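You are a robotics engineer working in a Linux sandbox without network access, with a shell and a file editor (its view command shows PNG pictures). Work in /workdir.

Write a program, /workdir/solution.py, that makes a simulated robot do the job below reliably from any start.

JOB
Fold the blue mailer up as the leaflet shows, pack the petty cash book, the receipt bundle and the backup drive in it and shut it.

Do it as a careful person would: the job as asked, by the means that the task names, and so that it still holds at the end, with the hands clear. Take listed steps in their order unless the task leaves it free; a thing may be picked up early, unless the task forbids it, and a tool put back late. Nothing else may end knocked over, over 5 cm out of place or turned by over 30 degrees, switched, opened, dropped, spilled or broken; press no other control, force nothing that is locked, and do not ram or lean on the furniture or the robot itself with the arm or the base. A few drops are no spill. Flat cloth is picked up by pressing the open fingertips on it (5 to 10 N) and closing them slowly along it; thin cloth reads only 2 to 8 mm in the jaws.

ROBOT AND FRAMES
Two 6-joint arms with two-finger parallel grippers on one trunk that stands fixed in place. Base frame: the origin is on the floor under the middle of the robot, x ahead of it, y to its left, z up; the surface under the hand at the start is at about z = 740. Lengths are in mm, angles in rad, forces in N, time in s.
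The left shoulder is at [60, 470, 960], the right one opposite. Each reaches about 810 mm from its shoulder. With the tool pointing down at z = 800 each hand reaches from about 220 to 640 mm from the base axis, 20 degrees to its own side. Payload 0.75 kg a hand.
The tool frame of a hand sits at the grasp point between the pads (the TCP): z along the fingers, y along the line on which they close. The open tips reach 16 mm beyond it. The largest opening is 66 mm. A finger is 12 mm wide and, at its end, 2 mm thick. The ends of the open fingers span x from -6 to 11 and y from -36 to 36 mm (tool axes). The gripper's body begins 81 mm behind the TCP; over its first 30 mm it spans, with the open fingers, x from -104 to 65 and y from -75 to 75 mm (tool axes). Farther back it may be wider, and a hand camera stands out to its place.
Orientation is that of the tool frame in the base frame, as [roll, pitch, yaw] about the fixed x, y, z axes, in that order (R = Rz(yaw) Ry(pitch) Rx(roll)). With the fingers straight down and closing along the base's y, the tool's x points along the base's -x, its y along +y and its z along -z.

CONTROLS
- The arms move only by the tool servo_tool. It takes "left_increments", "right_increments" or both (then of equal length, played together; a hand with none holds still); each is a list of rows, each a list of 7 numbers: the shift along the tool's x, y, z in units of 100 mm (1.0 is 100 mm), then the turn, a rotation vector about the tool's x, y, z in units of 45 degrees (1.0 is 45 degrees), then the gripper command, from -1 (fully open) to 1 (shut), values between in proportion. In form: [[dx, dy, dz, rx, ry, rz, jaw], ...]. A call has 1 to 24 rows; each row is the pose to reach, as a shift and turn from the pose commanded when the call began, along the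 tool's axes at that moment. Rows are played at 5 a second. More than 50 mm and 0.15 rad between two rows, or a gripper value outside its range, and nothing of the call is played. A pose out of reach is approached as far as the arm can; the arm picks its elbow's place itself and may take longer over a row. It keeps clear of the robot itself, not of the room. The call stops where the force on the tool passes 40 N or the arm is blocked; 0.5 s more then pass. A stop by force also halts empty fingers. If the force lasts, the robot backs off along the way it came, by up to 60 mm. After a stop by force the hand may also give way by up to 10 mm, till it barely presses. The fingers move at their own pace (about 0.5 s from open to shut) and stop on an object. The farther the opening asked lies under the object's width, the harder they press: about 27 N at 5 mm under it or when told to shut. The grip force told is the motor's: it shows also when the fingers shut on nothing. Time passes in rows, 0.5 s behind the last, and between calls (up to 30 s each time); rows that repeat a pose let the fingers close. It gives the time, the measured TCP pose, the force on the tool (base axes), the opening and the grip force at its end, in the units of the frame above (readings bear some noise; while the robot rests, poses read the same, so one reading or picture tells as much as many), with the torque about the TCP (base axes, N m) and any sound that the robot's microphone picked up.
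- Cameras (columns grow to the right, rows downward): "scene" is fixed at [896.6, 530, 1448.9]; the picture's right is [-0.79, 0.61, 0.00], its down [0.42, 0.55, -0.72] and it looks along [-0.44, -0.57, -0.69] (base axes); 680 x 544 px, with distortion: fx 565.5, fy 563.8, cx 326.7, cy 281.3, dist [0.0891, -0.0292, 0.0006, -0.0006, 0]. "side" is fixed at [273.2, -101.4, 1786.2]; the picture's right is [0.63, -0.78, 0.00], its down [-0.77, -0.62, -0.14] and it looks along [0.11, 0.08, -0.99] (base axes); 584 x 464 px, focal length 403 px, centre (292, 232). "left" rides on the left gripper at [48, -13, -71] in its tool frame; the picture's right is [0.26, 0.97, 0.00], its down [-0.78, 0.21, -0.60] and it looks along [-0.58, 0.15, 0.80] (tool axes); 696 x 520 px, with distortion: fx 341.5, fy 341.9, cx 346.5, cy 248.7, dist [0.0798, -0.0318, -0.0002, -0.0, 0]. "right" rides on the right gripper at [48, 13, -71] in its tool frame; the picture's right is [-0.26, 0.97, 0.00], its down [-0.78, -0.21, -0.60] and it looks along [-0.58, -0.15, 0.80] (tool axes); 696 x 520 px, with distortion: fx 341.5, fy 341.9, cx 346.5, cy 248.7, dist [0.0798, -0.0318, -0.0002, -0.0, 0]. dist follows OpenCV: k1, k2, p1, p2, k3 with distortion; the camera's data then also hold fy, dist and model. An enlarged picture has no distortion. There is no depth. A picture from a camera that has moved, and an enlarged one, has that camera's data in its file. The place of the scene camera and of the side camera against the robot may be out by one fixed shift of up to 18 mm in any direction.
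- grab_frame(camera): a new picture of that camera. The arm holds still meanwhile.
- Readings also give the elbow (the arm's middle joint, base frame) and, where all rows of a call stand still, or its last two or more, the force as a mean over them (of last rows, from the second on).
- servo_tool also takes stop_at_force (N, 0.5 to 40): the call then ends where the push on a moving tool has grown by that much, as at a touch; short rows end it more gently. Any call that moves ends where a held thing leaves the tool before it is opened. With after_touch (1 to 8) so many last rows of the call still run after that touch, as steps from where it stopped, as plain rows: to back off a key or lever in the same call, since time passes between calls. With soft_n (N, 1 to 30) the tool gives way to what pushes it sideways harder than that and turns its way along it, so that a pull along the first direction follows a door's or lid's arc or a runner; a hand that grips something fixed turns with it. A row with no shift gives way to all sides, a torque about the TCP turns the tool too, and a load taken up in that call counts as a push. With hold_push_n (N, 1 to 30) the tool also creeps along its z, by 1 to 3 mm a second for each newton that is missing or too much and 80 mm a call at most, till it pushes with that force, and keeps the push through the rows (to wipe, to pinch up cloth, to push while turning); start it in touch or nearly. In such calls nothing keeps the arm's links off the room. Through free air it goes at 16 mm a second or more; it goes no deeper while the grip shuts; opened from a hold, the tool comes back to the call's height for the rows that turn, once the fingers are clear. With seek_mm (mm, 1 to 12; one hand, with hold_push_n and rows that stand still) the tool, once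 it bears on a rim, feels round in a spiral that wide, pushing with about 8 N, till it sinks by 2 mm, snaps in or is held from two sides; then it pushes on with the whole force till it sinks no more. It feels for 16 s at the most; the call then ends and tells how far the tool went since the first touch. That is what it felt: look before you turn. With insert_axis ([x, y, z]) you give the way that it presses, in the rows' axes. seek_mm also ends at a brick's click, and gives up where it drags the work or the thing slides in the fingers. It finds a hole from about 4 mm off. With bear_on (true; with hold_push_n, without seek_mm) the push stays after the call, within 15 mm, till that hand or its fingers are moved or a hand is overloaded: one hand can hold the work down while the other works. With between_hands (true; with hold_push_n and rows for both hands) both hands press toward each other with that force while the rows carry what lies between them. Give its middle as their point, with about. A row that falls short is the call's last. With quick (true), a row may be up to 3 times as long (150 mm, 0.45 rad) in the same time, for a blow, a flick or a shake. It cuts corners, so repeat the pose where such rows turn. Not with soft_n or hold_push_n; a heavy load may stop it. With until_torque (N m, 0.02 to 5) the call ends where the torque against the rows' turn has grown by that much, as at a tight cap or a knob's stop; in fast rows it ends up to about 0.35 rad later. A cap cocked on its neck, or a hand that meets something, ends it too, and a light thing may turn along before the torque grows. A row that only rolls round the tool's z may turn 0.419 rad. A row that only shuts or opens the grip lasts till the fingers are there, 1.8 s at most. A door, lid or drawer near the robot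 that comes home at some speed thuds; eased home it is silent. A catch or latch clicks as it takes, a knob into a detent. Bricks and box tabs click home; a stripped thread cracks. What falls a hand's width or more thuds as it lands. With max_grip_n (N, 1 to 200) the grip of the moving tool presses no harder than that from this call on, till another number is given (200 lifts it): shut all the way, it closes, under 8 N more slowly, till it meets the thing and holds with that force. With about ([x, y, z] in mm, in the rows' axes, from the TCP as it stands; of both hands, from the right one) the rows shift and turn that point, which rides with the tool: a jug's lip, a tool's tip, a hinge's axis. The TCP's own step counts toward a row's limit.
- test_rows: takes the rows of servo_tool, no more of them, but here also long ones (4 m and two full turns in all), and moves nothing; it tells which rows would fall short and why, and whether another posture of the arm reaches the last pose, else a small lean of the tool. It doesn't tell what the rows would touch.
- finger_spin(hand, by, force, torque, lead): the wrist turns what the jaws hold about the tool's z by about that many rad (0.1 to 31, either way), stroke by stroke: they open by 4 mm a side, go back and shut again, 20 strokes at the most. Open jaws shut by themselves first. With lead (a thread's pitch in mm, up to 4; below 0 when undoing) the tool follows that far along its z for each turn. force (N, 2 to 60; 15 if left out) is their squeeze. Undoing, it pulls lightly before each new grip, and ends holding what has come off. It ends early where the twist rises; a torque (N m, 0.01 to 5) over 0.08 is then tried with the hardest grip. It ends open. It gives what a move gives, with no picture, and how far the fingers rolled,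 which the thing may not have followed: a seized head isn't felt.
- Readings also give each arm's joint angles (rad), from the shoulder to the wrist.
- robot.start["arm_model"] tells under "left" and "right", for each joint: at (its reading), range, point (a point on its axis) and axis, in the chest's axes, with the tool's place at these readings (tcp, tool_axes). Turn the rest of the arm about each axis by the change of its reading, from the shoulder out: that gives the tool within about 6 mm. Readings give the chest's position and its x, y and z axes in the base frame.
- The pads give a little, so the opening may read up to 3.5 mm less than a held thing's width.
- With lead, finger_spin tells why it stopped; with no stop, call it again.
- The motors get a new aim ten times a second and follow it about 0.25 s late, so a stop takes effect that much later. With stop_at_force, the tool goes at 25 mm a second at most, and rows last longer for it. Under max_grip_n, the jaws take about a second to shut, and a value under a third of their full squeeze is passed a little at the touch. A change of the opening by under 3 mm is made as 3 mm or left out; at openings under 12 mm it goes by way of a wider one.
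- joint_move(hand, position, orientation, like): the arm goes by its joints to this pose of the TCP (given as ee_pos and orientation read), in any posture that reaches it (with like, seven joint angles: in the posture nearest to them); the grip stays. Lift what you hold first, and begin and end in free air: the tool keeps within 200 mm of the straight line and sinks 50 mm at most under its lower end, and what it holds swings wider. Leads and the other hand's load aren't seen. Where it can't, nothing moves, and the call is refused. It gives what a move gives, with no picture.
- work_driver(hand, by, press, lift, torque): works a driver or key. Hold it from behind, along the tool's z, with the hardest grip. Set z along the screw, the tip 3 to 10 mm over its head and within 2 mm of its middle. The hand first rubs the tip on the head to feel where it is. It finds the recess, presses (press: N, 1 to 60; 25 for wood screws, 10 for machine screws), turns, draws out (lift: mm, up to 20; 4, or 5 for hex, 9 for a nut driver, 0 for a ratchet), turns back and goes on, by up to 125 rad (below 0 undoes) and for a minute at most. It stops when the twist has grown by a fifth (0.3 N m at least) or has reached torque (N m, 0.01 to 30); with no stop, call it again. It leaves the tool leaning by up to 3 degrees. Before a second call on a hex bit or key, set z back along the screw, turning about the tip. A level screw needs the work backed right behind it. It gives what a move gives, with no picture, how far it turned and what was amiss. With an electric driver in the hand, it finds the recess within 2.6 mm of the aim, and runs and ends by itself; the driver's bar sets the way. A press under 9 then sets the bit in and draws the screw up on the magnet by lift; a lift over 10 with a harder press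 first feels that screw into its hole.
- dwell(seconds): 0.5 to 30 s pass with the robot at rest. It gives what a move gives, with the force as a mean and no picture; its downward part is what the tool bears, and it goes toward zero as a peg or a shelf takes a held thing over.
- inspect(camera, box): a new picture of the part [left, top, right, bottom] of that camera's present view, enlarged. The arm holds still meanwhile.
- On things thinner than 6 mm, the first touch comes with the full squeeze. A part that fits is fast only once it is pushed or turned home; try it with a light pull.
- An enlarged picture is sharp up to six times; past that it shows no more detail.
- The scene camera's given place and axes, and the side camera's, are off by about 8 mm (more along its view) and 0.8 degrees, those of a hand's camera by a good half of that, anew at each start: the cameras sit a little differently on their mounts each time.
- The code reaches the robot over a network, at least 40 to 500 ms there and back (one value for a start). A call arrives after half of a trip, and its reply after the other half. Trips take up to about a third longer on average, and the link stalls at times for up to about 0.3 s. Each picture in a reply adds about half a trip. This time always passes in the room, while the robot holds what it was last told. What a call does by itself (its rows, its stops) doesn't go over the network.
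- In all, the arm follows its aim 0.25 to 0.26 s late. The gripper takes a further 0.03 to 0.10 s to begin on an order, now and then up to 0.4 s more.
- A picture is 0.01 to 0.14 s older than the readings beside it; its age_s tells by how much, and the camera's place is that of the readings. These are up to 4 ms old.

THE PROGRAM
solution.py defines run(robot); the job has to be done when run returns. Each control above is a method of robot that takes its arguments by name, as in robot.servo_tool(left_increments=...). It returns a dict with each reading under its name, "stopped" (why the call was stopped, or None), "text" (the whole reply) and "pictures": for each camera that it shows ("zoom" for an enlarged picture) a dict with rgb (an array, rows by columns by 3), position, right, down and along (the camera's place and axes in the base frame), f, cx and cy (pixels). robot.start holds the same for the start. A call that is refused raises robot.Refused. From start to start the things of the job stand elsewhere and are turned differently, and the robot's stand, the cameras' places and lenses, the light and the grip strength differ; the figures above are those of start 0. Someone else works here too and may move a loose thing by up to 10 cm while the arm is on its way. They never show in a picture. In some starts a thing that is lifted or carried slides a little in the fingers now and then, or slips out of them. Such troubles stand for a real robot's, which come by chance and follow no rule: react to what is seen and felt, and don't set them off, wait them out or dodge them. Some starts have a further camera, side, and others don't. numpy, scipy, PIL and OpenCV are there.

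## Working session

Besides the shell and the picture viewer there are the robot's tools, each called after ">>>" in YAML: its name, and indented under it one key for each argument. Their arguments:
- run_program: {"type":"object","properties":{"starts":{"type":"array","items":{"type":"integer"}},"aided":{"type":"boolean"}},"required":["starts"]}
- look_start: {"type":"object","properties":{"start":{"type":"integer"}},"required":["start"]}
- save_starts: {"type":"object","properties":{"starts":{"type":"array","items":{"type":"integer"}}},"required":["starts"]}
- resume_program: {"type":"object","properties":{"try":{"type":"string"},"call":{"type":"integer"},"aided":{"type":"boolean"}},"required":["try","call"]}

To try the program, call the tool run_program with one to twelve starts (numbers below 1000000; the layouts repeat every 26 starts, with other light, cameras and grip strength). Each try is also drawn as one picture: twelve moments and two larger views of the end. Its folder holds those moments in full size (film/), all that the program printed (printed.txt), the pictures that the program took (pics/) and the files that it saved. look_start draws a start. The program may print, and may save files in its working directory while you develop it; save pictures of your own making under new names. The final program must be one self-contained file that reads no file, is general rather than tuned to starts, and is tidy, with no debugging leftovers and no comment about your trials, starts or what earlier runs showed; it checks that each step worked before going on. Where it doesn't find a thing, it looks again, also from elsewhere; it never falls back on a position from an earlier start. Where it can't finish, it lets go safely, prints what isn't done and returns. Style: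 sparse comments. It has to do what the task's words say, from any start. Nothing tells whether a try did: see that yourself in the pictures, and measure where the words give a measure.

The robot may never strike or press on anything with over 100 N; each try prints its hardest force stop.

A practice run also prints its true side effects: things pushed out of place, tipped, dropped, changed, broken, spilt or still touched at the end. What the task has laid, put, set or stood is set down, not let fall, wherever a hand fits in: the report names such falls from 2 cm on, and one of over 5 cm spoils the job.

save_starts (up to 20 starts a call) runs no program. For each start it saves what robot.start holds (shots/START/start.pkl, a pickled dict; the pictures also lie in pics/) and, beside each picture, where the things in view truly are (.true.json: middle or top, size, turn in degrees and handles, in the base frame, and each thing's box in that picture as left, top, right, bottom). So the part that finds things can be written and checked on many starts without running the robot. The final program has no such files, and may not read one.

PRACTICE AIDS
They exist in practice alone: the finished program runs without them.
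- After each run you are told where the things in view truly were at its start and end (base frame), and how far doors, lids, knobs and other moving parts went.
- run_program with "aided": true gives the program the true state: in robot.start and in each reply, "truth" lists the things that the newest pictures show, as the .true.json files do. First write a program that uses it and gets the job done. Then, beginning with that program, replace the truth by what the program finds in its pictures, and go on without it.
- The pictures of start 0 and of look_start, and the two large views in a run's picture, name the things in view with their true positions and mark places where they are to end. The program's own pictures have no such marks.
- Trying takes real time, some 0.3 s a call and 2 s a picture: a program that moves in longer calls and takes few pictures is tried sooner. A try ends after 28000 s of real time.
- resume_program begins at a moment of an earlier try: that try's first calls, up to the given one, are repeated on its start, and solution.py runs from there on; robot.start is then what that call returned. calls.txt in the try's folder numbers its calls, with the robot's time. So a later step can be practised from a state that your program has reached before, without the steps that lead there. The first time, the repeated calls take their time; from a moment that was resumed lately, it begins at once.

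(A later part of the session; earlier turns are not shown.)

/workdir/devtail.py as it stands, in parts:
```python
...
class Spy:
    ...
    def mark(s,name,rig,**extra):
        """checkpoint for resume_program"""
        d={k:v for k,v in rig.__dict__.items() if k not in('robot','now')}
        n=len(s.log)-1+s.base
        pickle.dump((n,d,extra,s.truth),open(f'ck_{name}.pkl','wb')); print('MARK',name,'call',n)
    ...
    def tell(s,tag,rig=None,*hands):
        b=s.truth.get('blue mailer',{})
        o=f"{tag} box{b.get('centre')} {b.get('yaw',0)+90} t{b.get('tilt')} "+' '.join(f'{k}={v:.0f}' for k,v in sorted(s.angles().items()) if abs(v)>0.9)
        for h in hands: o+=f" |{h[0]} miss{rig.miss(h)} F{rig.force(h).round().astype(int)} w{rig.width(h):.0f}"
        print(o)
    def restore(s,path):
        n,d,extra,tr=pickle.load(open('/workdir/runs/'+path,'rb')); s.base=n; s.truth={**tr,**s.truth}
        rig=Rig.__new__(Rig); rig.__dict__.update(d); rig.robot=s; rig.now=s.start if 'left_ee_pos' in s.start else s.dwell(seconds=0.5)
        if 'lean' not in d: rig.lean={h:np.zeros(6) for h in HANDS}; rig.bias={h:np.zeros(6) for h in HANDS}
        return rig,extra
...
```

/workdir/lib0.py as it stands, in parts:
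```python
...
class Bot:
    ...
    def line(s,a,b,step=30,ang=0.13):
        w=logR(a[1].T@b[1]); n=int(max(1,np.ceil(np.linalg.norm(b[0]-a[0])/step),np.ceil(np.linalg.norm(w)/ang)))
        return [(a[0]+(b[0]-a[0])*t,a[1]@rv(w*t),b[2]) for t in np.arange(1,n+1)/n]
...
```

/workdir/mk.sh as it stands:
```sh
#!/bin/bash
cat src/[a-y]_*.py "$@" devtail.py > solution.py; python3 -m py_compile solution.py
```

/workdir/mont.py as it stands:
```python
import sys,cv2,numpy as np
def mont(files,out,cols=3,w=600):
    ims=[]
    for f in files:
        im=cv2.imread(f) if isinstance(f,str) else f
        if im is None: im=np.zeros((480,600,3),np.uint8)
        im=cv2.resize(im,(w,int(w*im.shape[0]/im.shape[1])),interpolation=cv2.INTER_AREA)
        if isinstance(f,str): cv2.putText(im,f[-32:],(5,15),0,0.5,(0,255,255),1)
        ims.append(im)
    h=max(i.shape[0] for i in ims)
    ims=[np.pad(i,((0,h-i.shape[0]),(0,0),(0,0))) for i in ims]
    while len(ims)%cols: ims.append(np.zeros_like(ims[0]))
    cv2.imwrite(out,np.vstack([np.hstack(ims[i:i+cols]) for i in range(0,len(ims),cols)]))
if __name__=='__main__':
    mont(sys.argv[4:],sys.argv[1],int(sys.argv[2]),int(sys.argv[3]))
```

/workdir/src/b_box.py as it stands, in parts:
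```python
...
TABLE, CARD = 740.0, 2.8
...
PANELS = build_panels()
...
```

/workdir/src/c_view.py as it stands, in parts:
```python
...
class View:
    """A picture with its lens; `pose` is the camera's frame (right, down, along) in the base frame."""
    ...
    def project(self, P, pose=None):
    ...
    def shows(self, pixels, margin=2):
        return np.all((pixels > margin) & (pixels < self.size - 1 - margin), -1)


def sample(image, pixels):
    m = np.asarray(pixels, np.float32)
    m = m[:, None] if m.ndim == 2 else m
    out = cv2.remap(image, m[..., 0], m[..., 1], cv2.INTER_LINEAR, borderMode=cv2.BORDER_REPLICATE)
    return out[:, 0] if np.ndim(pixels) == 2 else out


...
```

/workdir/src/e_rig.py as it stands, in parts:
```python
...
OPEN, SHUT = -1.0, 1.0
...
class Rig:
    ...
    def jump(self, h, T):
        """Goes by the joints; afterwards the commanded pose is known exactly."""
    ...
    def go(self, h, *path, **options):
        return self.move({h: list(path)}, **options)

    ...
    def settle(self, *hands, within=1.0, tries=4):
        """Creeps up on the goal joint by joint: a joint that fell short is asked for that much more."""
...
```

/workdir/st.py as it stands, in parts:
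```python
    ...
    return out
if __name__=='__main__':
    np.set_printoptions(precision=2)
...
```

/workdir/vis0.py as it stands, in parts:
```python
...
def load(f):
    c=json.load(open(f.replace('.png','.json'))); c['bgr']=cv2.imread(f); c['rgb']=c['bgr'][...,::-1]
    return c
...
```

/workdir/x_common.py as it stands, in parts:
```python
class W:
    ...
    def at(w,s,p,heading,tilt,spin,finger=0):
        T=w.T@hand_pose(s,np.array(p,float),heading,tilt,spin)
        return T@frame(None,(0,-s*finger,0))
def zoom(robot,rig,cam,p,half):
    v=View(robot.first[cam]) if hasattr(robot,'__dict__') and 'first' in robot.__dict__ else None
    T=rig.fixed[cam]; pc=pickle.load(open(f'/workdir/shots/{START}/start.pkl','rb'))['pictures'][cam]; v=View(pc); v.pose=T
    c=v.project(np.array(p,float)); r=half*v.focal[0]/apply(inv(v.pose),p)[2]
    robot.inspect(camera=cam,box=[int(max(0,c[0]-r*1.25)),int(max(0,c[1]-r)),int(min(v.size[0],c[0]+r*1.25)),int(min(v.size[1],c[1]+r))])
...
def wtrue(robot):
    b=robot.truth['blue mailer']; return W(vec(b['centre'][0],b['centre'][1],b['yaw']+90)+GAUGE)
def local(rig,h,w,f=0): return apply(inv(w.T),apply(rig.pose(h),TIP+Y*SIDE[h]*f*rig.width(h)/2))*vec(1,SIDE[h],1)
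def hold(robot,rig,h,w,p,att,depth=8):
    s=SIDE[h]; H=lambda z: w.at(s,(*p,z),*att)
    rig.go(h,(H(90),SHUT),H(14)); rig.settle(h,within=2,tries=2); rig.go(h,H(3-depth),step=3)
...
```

```bash
cd /workdir; cat src/d_err.py src/e_rig.py
```

```text
# ---------------------------------------------------------------- the arms' shape and errors

MOUNT = {1: frame(rot(np.radians([-31.17, -23.97, 72.43])), (48.21, -12.69, -70.83)),
         -1: frame(rot(np.radians([-25.70, -33.37, 100.79])), (48.21, 12.69, -70.83))}
TIP = vec(3.3, 0, 16.3)


def block(xs, ys, zs):
    return np.array([(x, y, z) for x in xs for y in ys for z in zs], float)


FINGER = np.vstack([block((-2, 8.5), (0, 2), (16.3,)), block((-18.5, 16), (2.5, 20), (-20,)),
                    block((-28, 27), (3.5, 22), (-44,)), block((-22, 22), (3.5, 22), (-75,))])
BODY = [block((-22, 28), (-75, 75), (-97, -76)), block((-104, -55), (-23, 23), (-135, -88)),
        block((-55, -20), (-15, 15), (-130, -98)), block((42, 65), (-23, 23), (-92, -70)),
        block((-30, 30), (-30, 30), (-140, -97))]
LIMBS = [(1, block((-25, 75), (-30, 30), (0, 325))), (2, block((-25, 205), (-28, 28), (-25, 25))),
         (3, block((0, 120), (-35, 35), (-25, 25))), (4, block((-20, 70), (-32, 32), (-22, 58)))]


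def arm_hulls(s, q, width):
    """Convex pieces that cover an arm: the two fingers, the gripper's body, the links."""
    F = links(s, q)
    fingers = [(FINGER + Y * width / 2) * vec(1, k, 1) for k in (1, -1)]
    return [apply(F[-1], P) for P in fingers + BODY] + [apply(F[i], P) for i, P in LIMBS]


def hide(view, hulls, margin):
    mask = np.zeros(view.hidden.shape, np.uint8)
    for P in hulls:
        P = np.linspace(P[:, None], P[None], 7).reshape(-1, 3)
        P = P[apply(inv(view.pose), P)[:, 2] > 8]
        if len(P) > 2:
            cv2.fillConvexPoly(mask, cv2.convexHull(view.project(P).astype(np.int32)), 1)
    view.hidden = cv2.dilate(mask, np.ones((2 * margin + 1,) * 2, np.uint8)).astype(np.float32)


def camera_pose(s, q, error):
    """True pose of a hand's camera; `error` holds six joint offsets (degrees) and the mount's nudge."""
    return links(s, q + np.radians(error[:6]))[-1] @ MOUNT[s] @ nudge(error[6:])


def colour_masks(rgb):
    red, blue = rgb[..., 0], rgb[..., 2]
    return (blue > 1.3 * red + 6) & (blue > 65) & (rgb[..., 1] > red), (blue < 1.2 * red) & (red > 80)


def search_blank(views):
    """Rough x, y and yaw of the flat blank, by laying its shape over what the pictures show of the table."""
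    cell = 4.0
    xs, ys = np.arange(-150, 950, cell), np.arange(-700, 700, cell)
    grid = np.stack([*np.meshgrid(xs, ys, indexing='ij'), np.full((len(xs), len(ys)), TABLE + CARD)], -1)
    votes = np.zeros(grid.shape[:2], np.float32)
    for view in views:
        px = view.project(grid)
        blue, bare = colour_masks(sample(view.rgb, px))
        votes += (blue * 1.0 - bare) * view.shows(px) * (sample(view.hidden, px) < 0.5) * (grid[..., 0] > 195)
    span = np.arange(-88, 89) * cell
    local = np.stack(np.meshgrid(span, span, indexing='ij'), -1).reshape(-1, 2)
    shape = on_blank(local).reshape(len(span), -1).astype(np.float32)
    best = (-np.inf,)
    for yaw in range(-90, 91, 2):
        turned = cv2.warpAffine(shape, cv2.getRotationMatrix2D((88, 88), yaw, 1), shape.shape)
        score = cv2.matchTemplate(votes, turned, cv2.TM_CCORR)
        i, j = np.unravel_index(score.argmax(), score.shape)
        best = max(best, (score[i, j] / shape.sum(), xs[i + 88], ys[j + 88], yaw))
    return vec(*best[1:]) if best[0] > 0.3 else None


def sight_blank(view, pose, rough):
    """The camera's pose in the blank's frame with the square root of its information, or None."""
    if rough:
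        blue, bare = (cv2.GaussianBlur(m * (1 - view.hidden), (0, 0), 3) for m in colour_masks(view.rgb))
        within, beyond = apply(pose, RIM - 6 * RIM_NORMALS), apply(pose, RIM + 6 * RIM_NORMALS)

        def match(T):
            a, b = view.project(within, T), view.project(beyond, T)
            return np.sum(sample(blue, a) * sample(bare, b) * view.shows(a) * view.shows(b))
        swings = np.arange(-rough, rough + 0.1)
        view.pose = max((view.pose @ nudge(vec(0, 0, 0, a, b, c)) for a in swings for b in swings for c in swings[::2]),
                        key=match)
    for reach in (14, 10, 6, 3, 3):
        index, found, normals = rim_edges(view, pose, reach)
        if len(index) < 50:
            return None
        P, start = apply(pose, RIM[index] + Z * CARD / 2), view.pose
        fit = least_squares(lambda x: np.r_[np.sum((view.project(P, start @ nudge(x)) - found) * normals, 1), 0.02 * x],
                            np.zeros(6), loss='cauchy', f_scale=max(0.5, reach / 5))
        view.pose = start @ nudge(fit.x)
    if np.percentile(np.abs(fit.fun[:-6]), 75) > 0.7:
        return None
    spread = np.linalg.inv(fit.jac.T @ fit.jac) * 0.8 ** 2 + np.diag(vec(0.6, 0.6, 0.6, 0.12, 0.12, 0.12) ** 2)
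    return inv(pose) @ view.pose, np.linalg.cholesky(np.linalg.inv(spread)).T


def adjust(sightings, place):
    """Fits the blank's place and both arms' errors to the hand cameras' sightings of the blank."""
    usual = np.tile(vec(1, 1, 1, 2.5, 2.5, 2.5, 5, 5, 5, 0.5, 0.5, 0.5), 2)

    def misfits(x):
        out = []
        for s, q, seen, weight in sightings:
            D = inv(on_table(*x[:3]) @ seen) @ camera_pose(s, q, x[3:15] if s == 1 else x[15:])
            out.append(weight @ np.r_[D[:3, 3], np.degrees(rotvec(D[:3, :3]))])
        return np.r_[np.ravel(out), x[3:] / usual, (x[:3] - place) / 30]
    x = least_squares(misfits, np.r_[place, np.zeros(24)], loss='soft_l1', f_scale=2.0).x
    return x[:3], {'left': x[3:15], 'right': x[15:]}, np.linalg.norm(misfits(x)[:-27].reshape(-1, 6), axis=1)


# ---------------------------------------------------------------- moving

OPEN, SHUT = -1.0, 1.0


def slack(s, q):
    """How far each joint sags under its command, and how far friction holds it back (rad)."""
    reach = np.linalg.norm(apply(links(s, q)[-1], (0, 0, -130))[:2] - (60, 470 * s)) / 100 - 4
    return (np.radians([0, 1.2 + 0.32 * reach, 0.27, 0, 0.05, 0]),
            np.radians([0.15, 1.05 + 0.12 * reach, 0.4, 0.15, 0.22, 0.16]))


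def jaw_for(width):
    return float(np.clip(1 - width / 33, -1, 1))


class Rig:
    """The two arms. Poses are true tool poses; joint offsets and friction are made up for on the way to the motors."""

    def __init__(self, robot):
        self.robot = robot
        self.now = robot.start
        self.error = {h: np.zeros(12) for h in HANDS}
        self.fixed = {c: View(p).pose for c, p in robot.start['pictures'].items() if c in ('scene', 'side')}
        self.jaw = {h: OPEN for h in HANDS}
        self.aim, self.goal, self.lean, self.bias = {}, {}, {}, {}
        for h in HANDS:
            self.sync(h)

    def sync(self, h):
        self.aim[h], self.goal[h], self.lean[h], self.bias[h] = self.reading(h), self.pose(h), np.zeros(6), np.zeros(6)

    def command(self, h, q):
        sag, friction = slack(SIDE[h], q)
        return links(SIDE[h], q + self.lean[h] * friction - sag + self.bias[h] - np.radians(self.error[h][:6]))[-1]

    def jump(self, h, T):
        """Goes by the joints; afterwards the commanded pose is known exactly."""
        q = solve_arm(SIDE[h], T, self.joints(h))
        aim = self.command(h, q)
        self.now = self.robot.joint_move(hand=h, position=aim[:3, 3].tolist(),
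                                         orientation=Rotation.from_matrix(aim[:3, :3]).as_euler('xyz').tolist(),
                                         like=np.insert(q * joint_signs(SIDE[h]), 2, 0).tolist())
        self.aim[h], self.goal[h] = aim, T

    def reading(self, h):
        return frame(Rotation.from_euler('xyz', self.now[h + '_orientation']).as_matrix(), self.now[h + '_ee_pos'])

    def motors(self, h, T=None):
        q = np.delete(self.now[h + '_joint angles'], 2) * joint_signs(SIDE[h])
        exact = solve_arm(SIDE[h], self.reading(h) if T is None else T, q)
        return exact if exact is not None and np.abs(exact - q).max() < 0.02 else q

    def joints(self, h):
        return self.motors(h) + np.radians(self.error[h][:6])

    def pose(self, h):
        return links(SIDE[h], self.joints(h))[-1]

    def force(self, h):
        return np.array(self.now[h + '_force'], float)

    def width(self, h):
        return self.now[h + '_gripper_width']

    def send(self, paths, **options):
        """Plays motor poses, {hand: [(pose, jaw), ...]}; gives the reason if the robot stopped early."""
        n = max(map(len, paths.values()))
        for i in range(0, n, 24):
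            rows = {}
            for h, path in paths.items():
                steps = [(inv(self.aim[h]) @ T, jaw) for T, jaw in path[i:i + 24]]
                rows[h + '_increments'] = [[*(D[:3, 3] / 100).tolist(), *(rotvec(D[:3, :3]) / (np.pi / 4)).tolist(), jaw]
                                           for D, jaw in steps]
                self.aim[h], self.jaw[h] = path[i:i + 24][-1]
            self.now = self.robot.servo_tool(**rows, **options)
            short = [h for h in paths if h + ' hand out of reach' in self.now['text']]
            for h in HANDS if self.now['stopped'] else short:
                self.sync(h)
            if self.now['stopped'] or short:
                print('STOP', self.now['text'].split('\n')[-1][:150])
                return self.now['stopped'] or self.now['text'].split('out of reach')[1].split('\n')[0]
        return None

    def plan(self, paths, step):
        """Joint angles and jaw values, row by row, along straight pieces through the given poses."""
        state = {h: (self.goal[h], self.jaw[h], self.joints(h)) for h in paths}
        rows = {h: [] for h in paths}
        for i in range(max(map(len, paths.values()))):
            ends, count = {}, 1
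            for h, path in paths.items():
                point = path[min(i, len(path) - 1)]
                ends[h] = point if isinstance(point, tuple) else (point, state[h][1])
                D = inv(state[h][0]) @ ends[h][0]
                count = max(count, np.linalg.norm(apply(D, TIP) - TIP) / step,
                            np.linalg.norm(rotvec(D[:3, :3])) / min(0.1, step / 120))
            count = int(np.ceil(count))
            for h, (T, jaw) in ends.items():
                A, before, q = state[h]
                for t in np.arange(1, count + 1) / count:
                    q = solve_arm(SIDE[h], blend(A, T, t), q)
                    if q is None or not in_range(q - np.radians(self.error[h][:6]), 0.015):
                        raise Failed(f'the {h} arm cannot reach {np.round(blend(A, T, t)[:3, 3])} {q}')
                    rows[h].append((q, float(before + t * (jaw - before))))
                state[h] = (T, jaw, q)
        return rows

    def drive(self, rows, **options):
        """Plays planned rows, with each motor led by its friction in the way it is to turn."""
        paths = {}
        for h, path in rows.items():
            at, paths[h] = solve_arm(SIDE[h], self.goal[h], self.joints(h)), []
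            for q, jaw in path:
                self.lean[h] = np.clip(self.lean[h] + (q - at) / 0.002, -1, 1)
                self.bias[h] = self.bias[h] * np.exp(-np.abs(q - at).max() / 0.3)
                paths[h].append((self.command(h, q), jaw))
                at = q
            self.goal[h] = links(SIDE[h], at)[-1]
        return self.send(self.spread(paths), **options)

    def spread(self, paths):
        """Puts rows in between wherever a step is longer than the robot takes."""
        out, before = {h: [] for h in paths}, dict(self.aim)
        for row in zip(*paths.values()):
            steps = [inv(before[h]) @ T for h, (T, _) in zip(paths, row)]
            n = 1 + int(max(max(np.linalg.norm(D[:3, 3]) / 49, np.linalg.norm(rotvec(D[:3, :3])) / 0.145) for D in steps))
            for h, (T, jaw) in zip(paths, row):
                out[h] += [(blend(before[h], T, (i + 1) / n), jaw) for i in range(n)]
                before[h] = T
        return out

    def move(self, paths, step=30.0, **options):
        """Straight pieces through poses, {hand: [pose or (pose, jaw), ...]}; the hands keep in step."""
        return self.drive(self.plan(paths, step), **options)

    def go(self, h, *path, **options):
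        return self.move({h: list(path)}, **options)

    def miss(self, h):
        return apply(self.pose(h), TIP) - apply(self.goal[h], TIP)

    def settle(self, *hands, within=1.0, tries=4):
        """Creeps up on the goal joint by joint: a joint that fell short is asked for that much more."""
        for _ in range(tries):
            paths = {}
            for h in hands:
                if np.linalg.norm(self.miss(h)) > within:
                    s, q = SIDE[h], self.joints(h)
                    goal = solve_arm(s, self.goal[h], q)
                    lag = goal - q
                    far = np.abs(lag) * np.linalg.norm(jacobian(s, q)[:3], axis=0) > 0.4 * within
                    self.bias[h] = np.clip(self.bias[h] + far * lag * np.where(lag * self.lean[h] > 0, 1, 0.5), -0.012, 0.012)
                    self.lean[h] = np.where(far, np.sign(lag), self.lean[h])
                    paths[h] = [(self.command(h, goal), self.jaw[h])]
            if not paths or self.send(self.spread(paths)):
                break

    def view(self, camera, picture):
        view = View(picture)
        if camera in HANDS:
            view.motors = self.motors(camera, view.pose @ inv(MOUNT[SIDE[camera]]))
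            view.pose = camera_pose(SIDE[camera], view.motors, self.error[camera])
        else:
            view.pose = self.fixed[camera]
        hulls = []
        for h in HANDS:
            hulls += arm_hulls(SIDE[h], self.joints(h), self.width(h))[:2 if h == camera else None]
        hide(view, hulls, 6 if camera in HANDS else 2)
        return view

    def look(self, camera):
        return self.view(camera, self.robot.grab_frame(camera=camera)['pictures'][camera])
```

```bash
cd /workdir; cat src/g_cal.py devtail.py; cat x_common.py 2>/dev/null || cat src/x_common.py; cat chk.py
```

```text
# ---------------------------------------------------------------- getting to know the arms

def hand_pose(s, point, heading, tilt, spin):
    """Tool pose with the fingertips' middle at `point`; given for the left hand, mirrored for the right (s = -1)."""
    R = attitude(s * heading, tilt, s * spin)
    return frame(R, vec(1, s, 1) * point - R @ TIP)


def rest_pose(s):
    return hand_pose(s, (340, 390, 980), -90, 10, -60)


# fingertip place (y from the blank's middle), heading, tilt, spin
SURVEY = [((330, 230, 960), -90, 10, -50), ((300, 130, 930), -90, 0, -10), ((290, 40, 860), -70, 25, 10),
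          ((330, -30, 850), -90, 35, 55), ((400, 40, 900), -90, 30, -60), ((470, 60, 900), -80, 20, -150),
          ((480, 190, 880), -130, 15, -170), ((400, 260, 840), -90, 15, -110), ((300, 270, 830), -90, 35, -70),
          ((310, 200, 850), 0, 15, -20)]


def calibrate(rig):
    """Looks at the flat blank from many postures to learn the arms' and cameras' errors; gives the blank's place."""
    views = [rig.view(c, p) for c, p in rig.robot.start['pictures'].items()]
    rig.move({h: [rest_pose(SIDE[h])] for h in HANDS})
    place = search_blank(views + [rig.look(c) for c in rig.fixed])
    if place is None:
        raise Failed('the blank was not found')
    sightings = []
    for h in HANDS:
        s = SIDE[h]
        for i, (point, *angles) in enumerate(SURVEY):
            try:
                rig.go(h, hand_pose(s, point + Y * s * np.clip(place[1], -60, 60), *angles))
            except Failed as e:
                print(e)
                continue
            view = rig.look(h)
            seen = sight_blank(view, on_table(*place), 8 if i < 3 else 2)
            if seen:
                sightings.append((s, view.motors, *seen))
                place, rig.error, misfit = adjust(sightings, place)
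            print(h, i, bool(seen), rig.miss(h), misfit[-1].round(1))
        rig.go(h, rest_pose(s))
    print(place, rig.error, misfit, np.degrees(rig.friction['left']).round(2).tolist(), np.degrees(rig.friction['right']).round(2).tolist())
    for c in rig.fixed:
        view = rig.look(c)
        if sight_blank(view, on_table(*place), 3):
            rig.fixed[c] = view.pose
    return place


import pickle
class Spy:
    def __init__(s,robot):
        s.r=robot; s.start=robot.start; s.Refused=robot.Refused; s.log=[]; s.truth={}; s.tag=''
        s.note('start',{},robot.start)
    def note(s,name,k,r):
        for t in r.get('truth') or []: s.truth[t['name'].replace('blue mailer ','')]=t
        d={a:b for a,b in r.items() if a!='pictures'}
        P={c:{a:(b if a!='rgb' else cv2.imencode('.png',np.ascontiguousarray(b))[1]) for a,b in p.items()} for c,p in r.get('pictures',{}).items()}
        s.log.append((name,k,d,P,s.tag))
    def __getattr__(s,name):
        def f(**k):
            r=getattr(s.r,name)(**k); s.note(name,k,r); return r
        return f
    def mark(s,name,rig,**extra):
        """checkpoint for resume_program"""
        d={k:v for k,v in rig.__dict__.items() if k not in('robot','now')}
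        n=len(s.log)-1+s.base
        pickle.dump((n,d,extra,s.truth),open(f'ck_{name}.pkl','wb')); print('MARK',name,'call',n)
    base=0
    NAMES={'front wall':'front','back wall':'back','lid':'lid','tuck flap':'tuck',**{f'{a} {b}':c+a[0].upper() for a in('left','right') for b,c in(('back ear','earB'),('front ear','earF'),('lid wing','wing'),('outer wall','outer'),('wall top','top'),('inner wall','inner'))}}
    def angles(s):
        return {s.NAMES[t['name'][12:]]:t['now'] for t in s.log[-1][2].get('truth',[]) if 'now' in t}
    def tell(s,tag,rig=None,*hands):
        b=s.truth.get('blue mailer',{})
        o=f"{tag} box{b.get('centre')} {b.get('yaw',0)+90} t{b.get('tilt')} "+' '.join(f'{k}={v:.0f}' for k,v in sorted(s.angles().items()) if abs(v)>0.9)
        for h in hands: o+=f" |{h[0]} miss{rig.miss(h)} F{rig.force(h).round().astype(int)} w{rig.width(h):.0f}"
        print(o)
    def restore(s,path):
        n,d,extra,tr=pickle.load(open('/workdir/runs/'+path,'rb')); s.base=n; s.truth={**tr,**s.truth}
        rig=Rig.__new__(Rig); rig.__dict__.update(d); rig.robot=s; rig.now=s.start if 'left_ee_pos' in s.start else s.dwell(seconds=0.5)
        if 'lean' not in d: rig.lean={h:np.zeros(6) for h in HANDS}; rig.bias={h:np.zeros(6) for h in HANDS}
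        return rig,extra
    def save(s): pickle.dump(s.log,open('log.pkl','wb'))
np.set_printoptions(suppress=True,linewidth=200,precision=1)
def run(robot):
    spy=Spy(robot)
    try: experiment(spy)
    except Exception:
        import traceback; print(traceback.format_exc()[-900:])
    finally: spy.save()
class W:
    def __init__(s,place): s.T=frame(turn(Z,place[2]),(place[0],place[1],TABLE))
    def at(w,s,p,heading,tilt,spin,finger=0):
        T=w.T@hand_pose(s,np.array(p,float),heading,tilt,spin)
        return T@frame(None,(0,-s*finger,0))
def zoom(robot,rig,cam,p,half):
    v=View(robot.first[cam]) if hasattr(robot,'__dict__') and 'first' in robot.__dict__ else None
    T=rig.fixed[cam]; pc=pickle.load(open(f'/workdir/shots/{START}/start.pkl','rb'))['pictures'][cam]; v=View(pc); v.pose=T
    c=v.project(np.array(p,float)); r=half*v.focal[0]/apply(inv(v.pose),p)[2]
    robot.inspect(camera=cam,box=[int(max(0,c[0]-r*1.25)),int(max(0,c[1]-r)),int(min(v.size[0],c[0]+r*1.25)),int(min(v.size[1],c[1]+r))])
def rep(rig,h,tag):
    q=rig.motors(h); qc=solve_arm(SIDE[h],rig.aim[h],q); J=jacobian(SIDE[h],q)
    tau=J.T@np.r_[rig.force(h)/1000,rig.now[h+'_moment']]
    print(tag,'tip',apply(rig.pose(h),TIP),'dq',np.degrees(q-qc)[:5].round(2).tolist(),'tau',tau[:5].round(1).tolist(),'F',rig.force(h).round().astype(int))
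def txt(rig): print('   ',[l for l in rig.now['text'].split('\n') if not l.startswith(('left_','right_','chest','left joints','right joints','time'))])
def tipof(rig,h,f=0): return apply(rig.pose(h),TIP+Y*f*(rig.width(h)/2+1))
def down_axis(rig,h): return (rig.aim[h][:3,:3].T@-Z).tolist()
GAUGE=vec(-3.8,-3.5,-0.2)
def wtrue(robot):
    b=robot.truth['blue mailer']; return W(vec(b['centre'][0],b['centre'][1],b['yaw']+90)+GAUGE)
def local(rig,h,w,f=0): return apply(inv(w.T),apply(rig.pose(h),TIP+Y*SIDE[h]*f*rig.width(h)/2))*vec(1,SIDE[h],1)
def hold(robot,rig,h,w,p,att,depth=8):
    s=SIDE[h]; H=lambda z: w.at(s,(*p,z),*att)
    rig.go(h,(H(90),SHUT),H(14)); rig.settle(h,within=2,tries=2); rig.go(h,H(3-depth),step=3)
def edge_lift(robot,rig,h,w,hinge,n,L,end,att,f,shrink=3,grip=3,out=6):
    s=SIDE[h]; hinge=vec(*hinge,0); n=vec(*n,0)
    P=lambda r,z: w.at(s,hinge+n*r+Z*z,*att,33*f)
    rig.go(h,(P(L+out,50),OPEN),P(L+out,10)); rig.settle(h,tries=3)
    rig.go(h,P(L+out,-2),step=2); z0=local(rig,h,w,f)[2]; robot.tell(f'down {local(rig,h,w,f)}',rig,h)
    rig.go(h,P(L+out,z0-1),step=2)
    rig.go(h,(P(L+out,z0-1),SHUT),max_grip_n=grip); robot.tell(f'shut {local(rig,h,w,f)}',rig,h)
    rs=lambda a: L-shrink*a/end
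    rig.go(h,P(L+out-1,z0+4),*[P(rs(a)*cosd(a)+out-1,z0+3+rs(a)*sind(a)) for a in np.linspace(0,end,7)[1:]],step=3)
    robot.tell(f'lifted {local(rig,h,w,f)}',rig,h)
    rig.go(h,(rig.goal[h],OPEN),max_grip_n=200); rig.go(h,rig.goal[h]); robot.tell('free',rig,h)
from dev import *
from scipy.spatial import ConvexHull
exec(open('x_common.py').read())
NAMES=['fA','fB','rail','d405','bridge','cam','neck','upper','fore','fore2','wrist']
def plate(o):
    g=np.stack(np.meshgrid(np.arange(o[:,0].min(),o[:,0].max(),5),np.arange(o[:,1].min(),o[:,1].max(),5)),-1).reshape(-1,2)
    g=g[inside(o,g)]; return np.vstack([np.c_[g,np.zeros(len(g))],rim_samples(o,2)[0]])
PL={n:plate(p[3]) for n,p in PANELS.items()}
def sd(H,P):
    e=ConvexHull(H).equations; return (P@e[:,:3].T+e[:,3]).max(1).min()
def dense(H): return np.linspace(H[:,None],H[None],6).reshape(-1,3)
BEAM=block((-100,180),(-700,700),(775,875))
def check(tag,box,ang,hands,lim=15):
    """hands: {s:(T,width)}"""
    F=panel_frames(box,ang); HH={}; out=[]
    for s,(T,wd) in hands.items():
        q=solve_arm(s,T)
        if q is None: out.append(f'{s} UNREACH'); continue
        if not in_range(q): out.append(f'{s} RANGE')
        out.append(f'q{s}{np.degrees(q[3:]).round().astype(int)}')
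        HH[s]=arm_hulls(s,q,wd)
        for nm,H in zip(NAMES,HH[s]):
            for n in PANELS:
                d=sd(H,apply(F[n],PL[n]))-1.4
                if d<lim and not(n=='floor' and nm[0]=='f'): out.append(f'{"LR"[s<0]}.{nm}-{n}:{d:.0f}')
            if nm not in('upper',):
                d=sd(BEAM,dense(H))
                if d<lim: out.append(f'{"LR"[s<0]}.{nm}-BEAM:{d:.0f}')
            if nm[0]!='f' and H[:,2].min()<TABLE+25: out.append(f'{"LR"[s<0]}.{nm}-TABLE:{H[:,2].min()-TABLE:.0f}')
    if len(HH)==2:
        d,a,b=min((max(sd(A,dense(B)),sd(B,dense(A))),na,nb) for na,A in zip(NAMES,HH[1]) for nb,B in zip(NAMES,HH[-1]))
        out.append(f'HH {a}-{b}:{d:.0f}')
    print(tag,' '.join(out))
def clear(s,T,wd,box,angs,skip=('floor',),q4=14,others=()):
    q=solve_arm(s,T)
    if q is None or not in_range(q,0.1) or abs(q[4])<np.radians(q4): return -99,'',q
    best=(99,'')
    P=[(n,apply(F[n],PL[n])) for F in [panel_frames(box,a) for a in angs] for n in PANELS if n not in skip]
    allP=np.vstack([p for n,p in P]); lab=sum([[n]*len(p) for n,p in P],[])
    for nm,H in zip(NAMES,arm_hulls(s,q,wd)):
        if nm=='upper': continue
        e=ConvexHull(H).equations; d=(allP@e[:,:3].T+e[:,3]).max(1); i=d.argmin()
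        best=min(best,(d[i]-1.4+(12 if nm in('fA','fB') else 0),nm+'-'+lab[i]),(sd(BEAM,dense(H)),nm+'-BEAM'))
        if nm[0]!='f': best=min(best,(H[:,2].min()-TABLE-10,nm+'-TABLE'))
        for O in others: best=min(best,(sd(O,dense(H)),nm+'-other'))
    return *best,q
def search(s,w,p,wd,box,angs,hs=range(-150,31,15),ts=(0,10,20,30,40,50),sps=range(-180,180,30),n=6,**k):
    R=[]
    for hd in hs:
        for t in ts:
            if t==0 and hd!=hs[0]: continue
            for sp in sps:
                d,nm,q=clear(s,w.at(s,p,hd,t,sp),wd,box,angs,**k)
                if d>-99: R.append((round(d,1),hd,t,sp,nm,np.degrees(q[3:]).round().astype(int).tolist()))
    R.sort(reverse=True)
    for r in R[:n]: print(r)
```

```bash
cd /workdir; cat dev.py e9.py e10.py; ls runs | tail -30; ls tmp | head -80; cat poses.json | head -c 1500
```

```text
import glob,json,pickle,os,sys
import numpy as np
for f in sorted(glob.glob('/workdir/src/[a-y]_*.py')): exec(compile(open(f).read(),f,'exec'))
np.set_printoptions(suppress=True,linewidth=200,precision=2)
from mont import mont
POSES={int(k):v for k,v in json.load(open('/workdir/poses.json')).items()}
def pic(f):
    c=json.load(open(f.replace('.png','.json'))); c['rgb']=cv2.imread(f)[...,::-1]; return c
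def rundir(n): return glob.glob(f'/workdir/runs/{int(n):03d}_*')[0] if str(n).isdigit() else glob.glob(f'/workdir/runs/*{n}')[0]
def bgr(v): return np.ascontiguousarray(v.rgb[...,::-1].astype(np.uint8))
def drawbox(im,v,pose,ang,sc=1,col=(0,255,255)):
    F=panel_frames(pose,ang)
    for n,p in PANELS.items():
        o=p[3]; o=np.vstack([np.linspace(a,b,6) for a,b in zip(o,np.roll(o,-1,0))])
        P=apply(F[n],np.c_[o,np.full(len(o),0)])
        if (apply(inv(v.pose),P)[:,2]<10).any(): continue
        px=(v.project(P)+0.5)*sc-0.5
        cv2.polylines(im,[(px*8).astype(np.int32)],True,col,1,cv2.LINE_AA,3)
    return im
def fitcam(v,pose,reaches=(30,20,12,6,3,3)):
    for r in reaches:
        i,f,n=rim_edges(v,pose,r)
        if len(i)<15: return None
        P=apply(pose,RIM[i]+Z*CARD/2); T0=v.pose
        s=least_squares(lambda x:np.r_[np.sum((v.project(P,T0@nudge(x))-f)*n,1),x[:3]*0.02,x[3:]*0.05],np.zeros(6),loss='cauchy',f_scale=max(0.5,r/5))
        v.pose=T0@nudge(s.x)
    return i,s.fun[:-6],s
def loadlog(n):
    L=pickle.load(open(rundir(n)+'/log.pkl','rb'))
    for l in L:
        for p in l[3].values(): p['rgb']=cv2.imdecode(p['rgb'],1)
    return L
def readq(r,h):
    q=np.delete(r[h+'_joint angles'],2)*joint_signs(SIDE[h])
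    T=frame(Rotation.from_euler('xyz',r[h+'_orientation']).as_matrix(),r[h+'_ee_pos'])
    e=solve_arm(SIDE[h],T,q)
    return (e if e is not None and np.abs(e-q).max()<0.02 else q),T
START=15
def experiment(robot):
    rig,x=robot.restore('007_start15/ck_cal.pkl'); w=W(x['place'])
    L,R='left','right'
    zoom(robot,rig,'side',(450,100,740),130)
    rig.jump(L,w.at(1,(100,200,120),-90,7,0)); rig.jump(R,w.at(-1,(-35,60,150),-30,15,-90))
    hold(robot,rig,R,w,(-35,60),(-30,15,-90)); robot.tell('hold',rig,R); w=wtrue(robot)
    robot.mark('held',rig)
    edge_lift(robot,rig,L,w,(96,105),(0,1),62.5,48,(-90,7,0),1)
    robot.mark('ear',rig)
    w=wtrue(robot)
    S=lambda u,v,z: w.at(1,(u,v,z),-90,48,0,33)
    rig.go(L,w.at(1,(105,190,70),-90,7,0,33),S(105,185,50),S(105,180,8),step=15); rig.settle(L)
    for u,v,z in ((105,140,5),(107,118,4),(110,105,5),(111,92,6)):
        rig.go(L,S(u,v,z),step=4); robot.tell(f'{local(rig,L,w,1)}',rig,L)
    zoom(robot,rig,'scene',(450,100,770),110)
    for th in (20,35,48):
        rig.go(L,S(66.5+45*cosd(th),92,45*sind(th)),step=4); robot.tell(f'{local(rig,L,w,1)}',rig,L)
    zoom(robot,rig,'scene',(450,100,770),150)
    rig.go(L,S(110,150,40),S(110,200,40),step=8); robot.tell('out',rig,L,R)
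    robot.mark('back1',rig)
START=15
def experiment(robot):
    rig,x=robot.restore('018_start15/ck_ear.pkl')
    L,R='left','right'
    zoom(robot,rig,'side',(450,100,740),130); w=wtrue(robot)
    rig.go(R,frame(None,(0,0,40))@rig.goal[R],step=5)
    hold(robot,rig,R,w,(10,-10),(-90,15,-90),12); robot.tell('hold',rig,R); w=wtrue(robot)
    S=lambda u,v,z: w.at(1,(u,v,z),-90,48,0,33)
    rig.go(L,w.at(1,(105,190,70),-90,7,0,33),S(115,185,50),S(115,180,10),step=15); rig.settle(L)
    for u,v,z in ((116,140,6),(117,118,5),(118,110,6)):
        rig.go(L,S(u,v,z),step=4); robot.tell(f'{local(rig,L,w,1)}',rig,L)
    for th,v in ((15,105),(25,99),(35,95),(50,95),(62,95)):
        rig.go(L,S(66.5+52*cosd(th),v,52*sind(th)),step=4); robot.tell(f'{local(rig,L,w,1)}',rig,L,R)
    rig.now=robot.dwell(seconds=6); robot.tell(f'{local(rig,L,w,1)}',rig,L,R)
    zoom(robot,rig,'scene',(450,100,770),150)
    rig.go(L,S(112,100,25),S(112,150,20),S(112,200,40),step=8); robot.tell('out',rig,L,R)
    robot.mark('back1',rig)
002_start0
003_start0
004_start0
004_start15
004_start5
005_start5
006_start0
007_start15
008_start15
009_start15
010_start15
011_start15
012_start0
012_start15
012_start5
013_start15
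014_start15
015_start15
016_start15
017_start5
018_start15
019_start15
020_start15
021_start15
a.png
m.png
{"0": [327.3422593485551, 28.904762465758523, -4.302558792700271], "1": [331.9242966998412, 81.28987095999787, 19.47015080846659], "2": [263.83753013517116, 54.07030717572184, 21.220471625490077], "3": [311.6216163105558, -55.397008385136225, 32.56570790095928], "4": [276.6575042122382, 47.21721891359208, -21.99329959180672], "5": [323.52252969299894, 103.55404481141841, 5.2629482573355455], "6": [260.0815144587646, 48.89597837037594, -9.396331102021907], "7": [286.2578438267079, 46.17695384175595, 3.8298745477333793], "8": [298.8542531784046, -70.65943279996553, 30.634974018779282], "9": [287.04800769350624, -29.046392661505227, 15.24268892635383], "10": [285.8339022712079, -62.272716720508186, -21.926737715555834], "11": [298.4850605524627, -13.654893880474315, 10.761770491863466], "12": [280.62811442152065, 15.702492086849938, -13.210000358685136], "13": [284.1504033647975, -116.0388480082687, 28.418451082671577], "14": [278.0707196944553, -8.225986295941372, 17.821296825501843], "15": [335.48571564570284, 10.71652206787342, -2.1338252339782597], "16": [309.6308379915208, -77.94812058184245, 15.575311208549298], "17": [295.26719753989954, 21.942666732411343, 27.46966037932952], "18": [312.6157808309205, 88.7364008903245, 8.865074334528384], "19": [315.39605852514217, 145.0946077203503, 13.01360796499969]}
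```

View /workdir/start0/pics/000_scene.png

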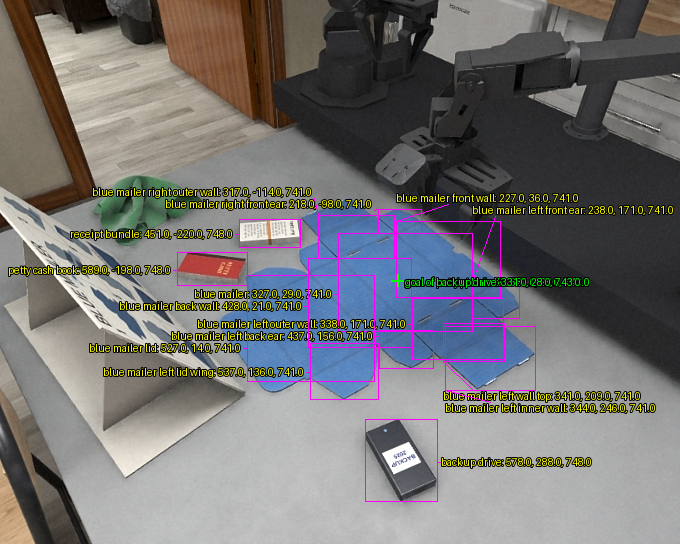

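```bash
cd /workdir
ls shots/0 shots/0/pics; python3 - <<'E'
import json,glob
for t in json.load(open('/workdir/shots/15/pics/000_scene.true.json')): print(t)
E
```

```text
shots/0:
pics
start.pkl

shots/0/pics:
000_left.json
000_left.png
000_left.true.json
000_right.json
000_right.png
000_right.true.json
000_scene.json
000_scene.png
000_scene.true.json
000_side.json
000_side.png
000_side.true.json
time_s
things
```

```bash
cd /workdir; python3 - <<'E'
import json,glob
for t in json.load(open('/workdir/shots/15/pics/000_scene.true.json'))['things']:
    if 'mailer ' not in t['name']: print(t)
E
cat > plan.py <<'E'
from dev import *
def items(n):
    out={}
    for f in glob.glob(f'/workdir/shots/{n}/pics/*.true.json'):
        for t in json.load(open(f))['things']: out[t['name']]=t
    return out
def top(n,cell=2.5):
    st=pickle.load(open(f'/workdir/shots/{n}/start.pkl','rb'))
    xs,ys=np.arange(950,100,-cell),np.arange(700,-700,-cell)
    g=np.stack([*np.meshgrid(xs,ys,indexing='ij'),np.full((len(xs),len(ys)),TABLE)],-1)
    im=np.zeros(g.shape,np.float32)
    for c in ('scene','side'):
        if c in st['pictures']:
            v=View(st['pictures'][c]); px=v.project(g); m=v.shows(px); im[m]=sample(v.rgb,px)[m]
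    im=np.ascontiguousarray(im[...,::-1].astype(np.uint8))
    P=lambda p:np.c_[(700-p[:,1])/cell,(950-p[:,0])/cell].astype(np.int32)
    for x,col in((340,(0,255,255)),):
        for p in PANELS.values(): cv2.polylines(im,[P(p[3]+(x,0))],True,col,1)
    for x in range(200,1000,200): cv2.line(im,(0,int((950-x)/cell)),(15,int((950-x)/cell)),(0,0,255))
    for y in range(-600,700,200): cv2.line(im,(int((700-y)/cell),0),(int((700-y)/cell),15),(0,0,255))
    cv2.putText(im,str(n),(5,330),0,0.8,(0,0,255),2)
    return im
if __name__=='__main__':
    ims=[top(n,3.5) for n in range(20)]
    cv2.imwrite('tmp/m.png',np.vstack([np.hstack(ims[i:i+4]) for i in range(0,20,4)]))
E
python3 plan.py
```

```text
{'name': 'blue mailer', 'centre': [335.0, 11.0, 741.0], 'size': [216.0, 133.0, 3.0], 'yaw': -92.0, 'tilt': 0, 'foot_top_z': [740.0, 743.0], 'box': [201, 284, 285, 373]}
{'name': 'petty cash book', 'centre': [694.0, -173.0, 748.0], 'size': [56.0, 112.0, 15.0], 'yaw': 175.0, 'tilt': 0, 'foot_top_z': [740.0, 755.0], 'box': [445, 345, 500, 404]}
{'name': 'receipt bundle', 'centre': [517.0, -294.0, 748.0], 'size': [56.0, 115.0, 15.0], 'yaw': -155.0, 'tilt': 0, 'foot_top_z': [740.0, 755.0], 'box': [342, 412, 425, 495]}
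{'name': 'backup drive', 'centre': [722.0, 280.0, 748.0], 'size': [54.0, 100.0, 15.0], 'yaw': -37.0, 'tilt': 0, 'foot_top_z': [740.0, 755.0], 'box': [391, 208, 429, 239]}
```

View /workdir/tmp/m.png

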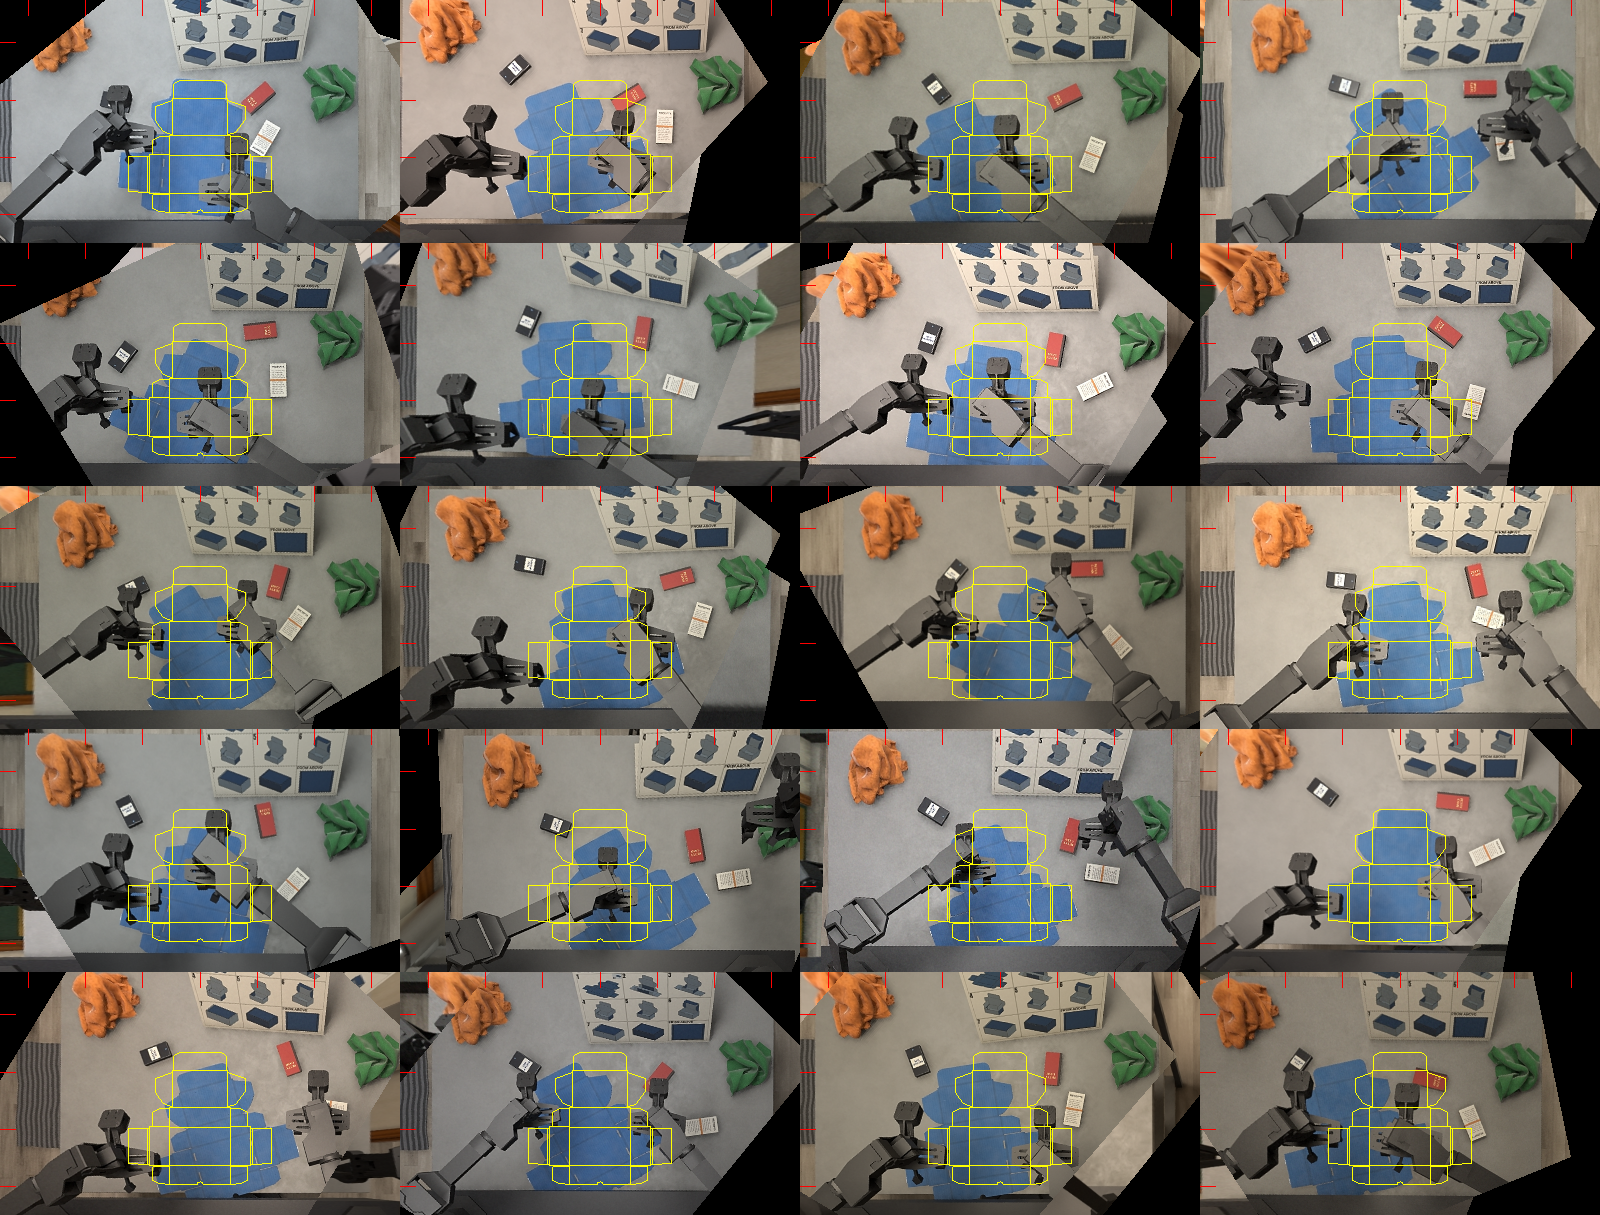

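```bash
cd /workdir; cat > e11.py <<'E'
START=15
def experiment(robot):
    rig,x=robot.restore('007_start15/ck_cal.pkl'); w=W(x['place'])
    L,R='left','right'
    zoom(robot,rig,'side',(470,60,740),130)
    rig.jump(L,w.at(1,(200,200,120),-90,7,0)); rig.jump(R,w.at(-1,(0,30,150),-90,15,-90))
    hold(robot,rig,R,w,(0,30),(-90,15,-90),10); robot.tell('hold',rig,R); w=wtrue(robot)
    robot.mark('held',rig)
    P=lambda u,v,z: w.at(1,(u,v,z),-90,7,0,33)
    rig.go(L,(P(212,163.5,50),OPEN),P(212,163.5,10)); rig.settle(L,tries=3)
    rig.go(L,P(212,163.5,-2),step=2); z0=local(rig,L,w,1)[2]; robot.tell(f'down {local(rig,L,w,1)}',rig,L)
    rig.go(L,P(212,163.5,z0-1),step=2)
    rig.go(L,(P(212,163.5,z0-1),SHUT),max_grip_n=3); robot.tell(f'shut {local(rig,L,w,1)}',rig,L)
    for u,v,z in ((212,162,8),(212,160,20),(211,155,35),(209,148,50),(206,140,65)):
        rig.go(L,P(u,v,z0+z),step=3); robot.tell(f'{local(rig,L,w,1)}',rig,L)
    zoom(robot,rig,'scene',(470,60,770),150)
    rig.go(L,(rig.goal[L],OPEN),max_grip_n=200); rig.go(L,P(206,180,80)); robot.tell('free',rig,L,R)
    robot.mark('wing',rig)
E
./mk.sh x_common.py e11.py
```

```text
(no output)
```

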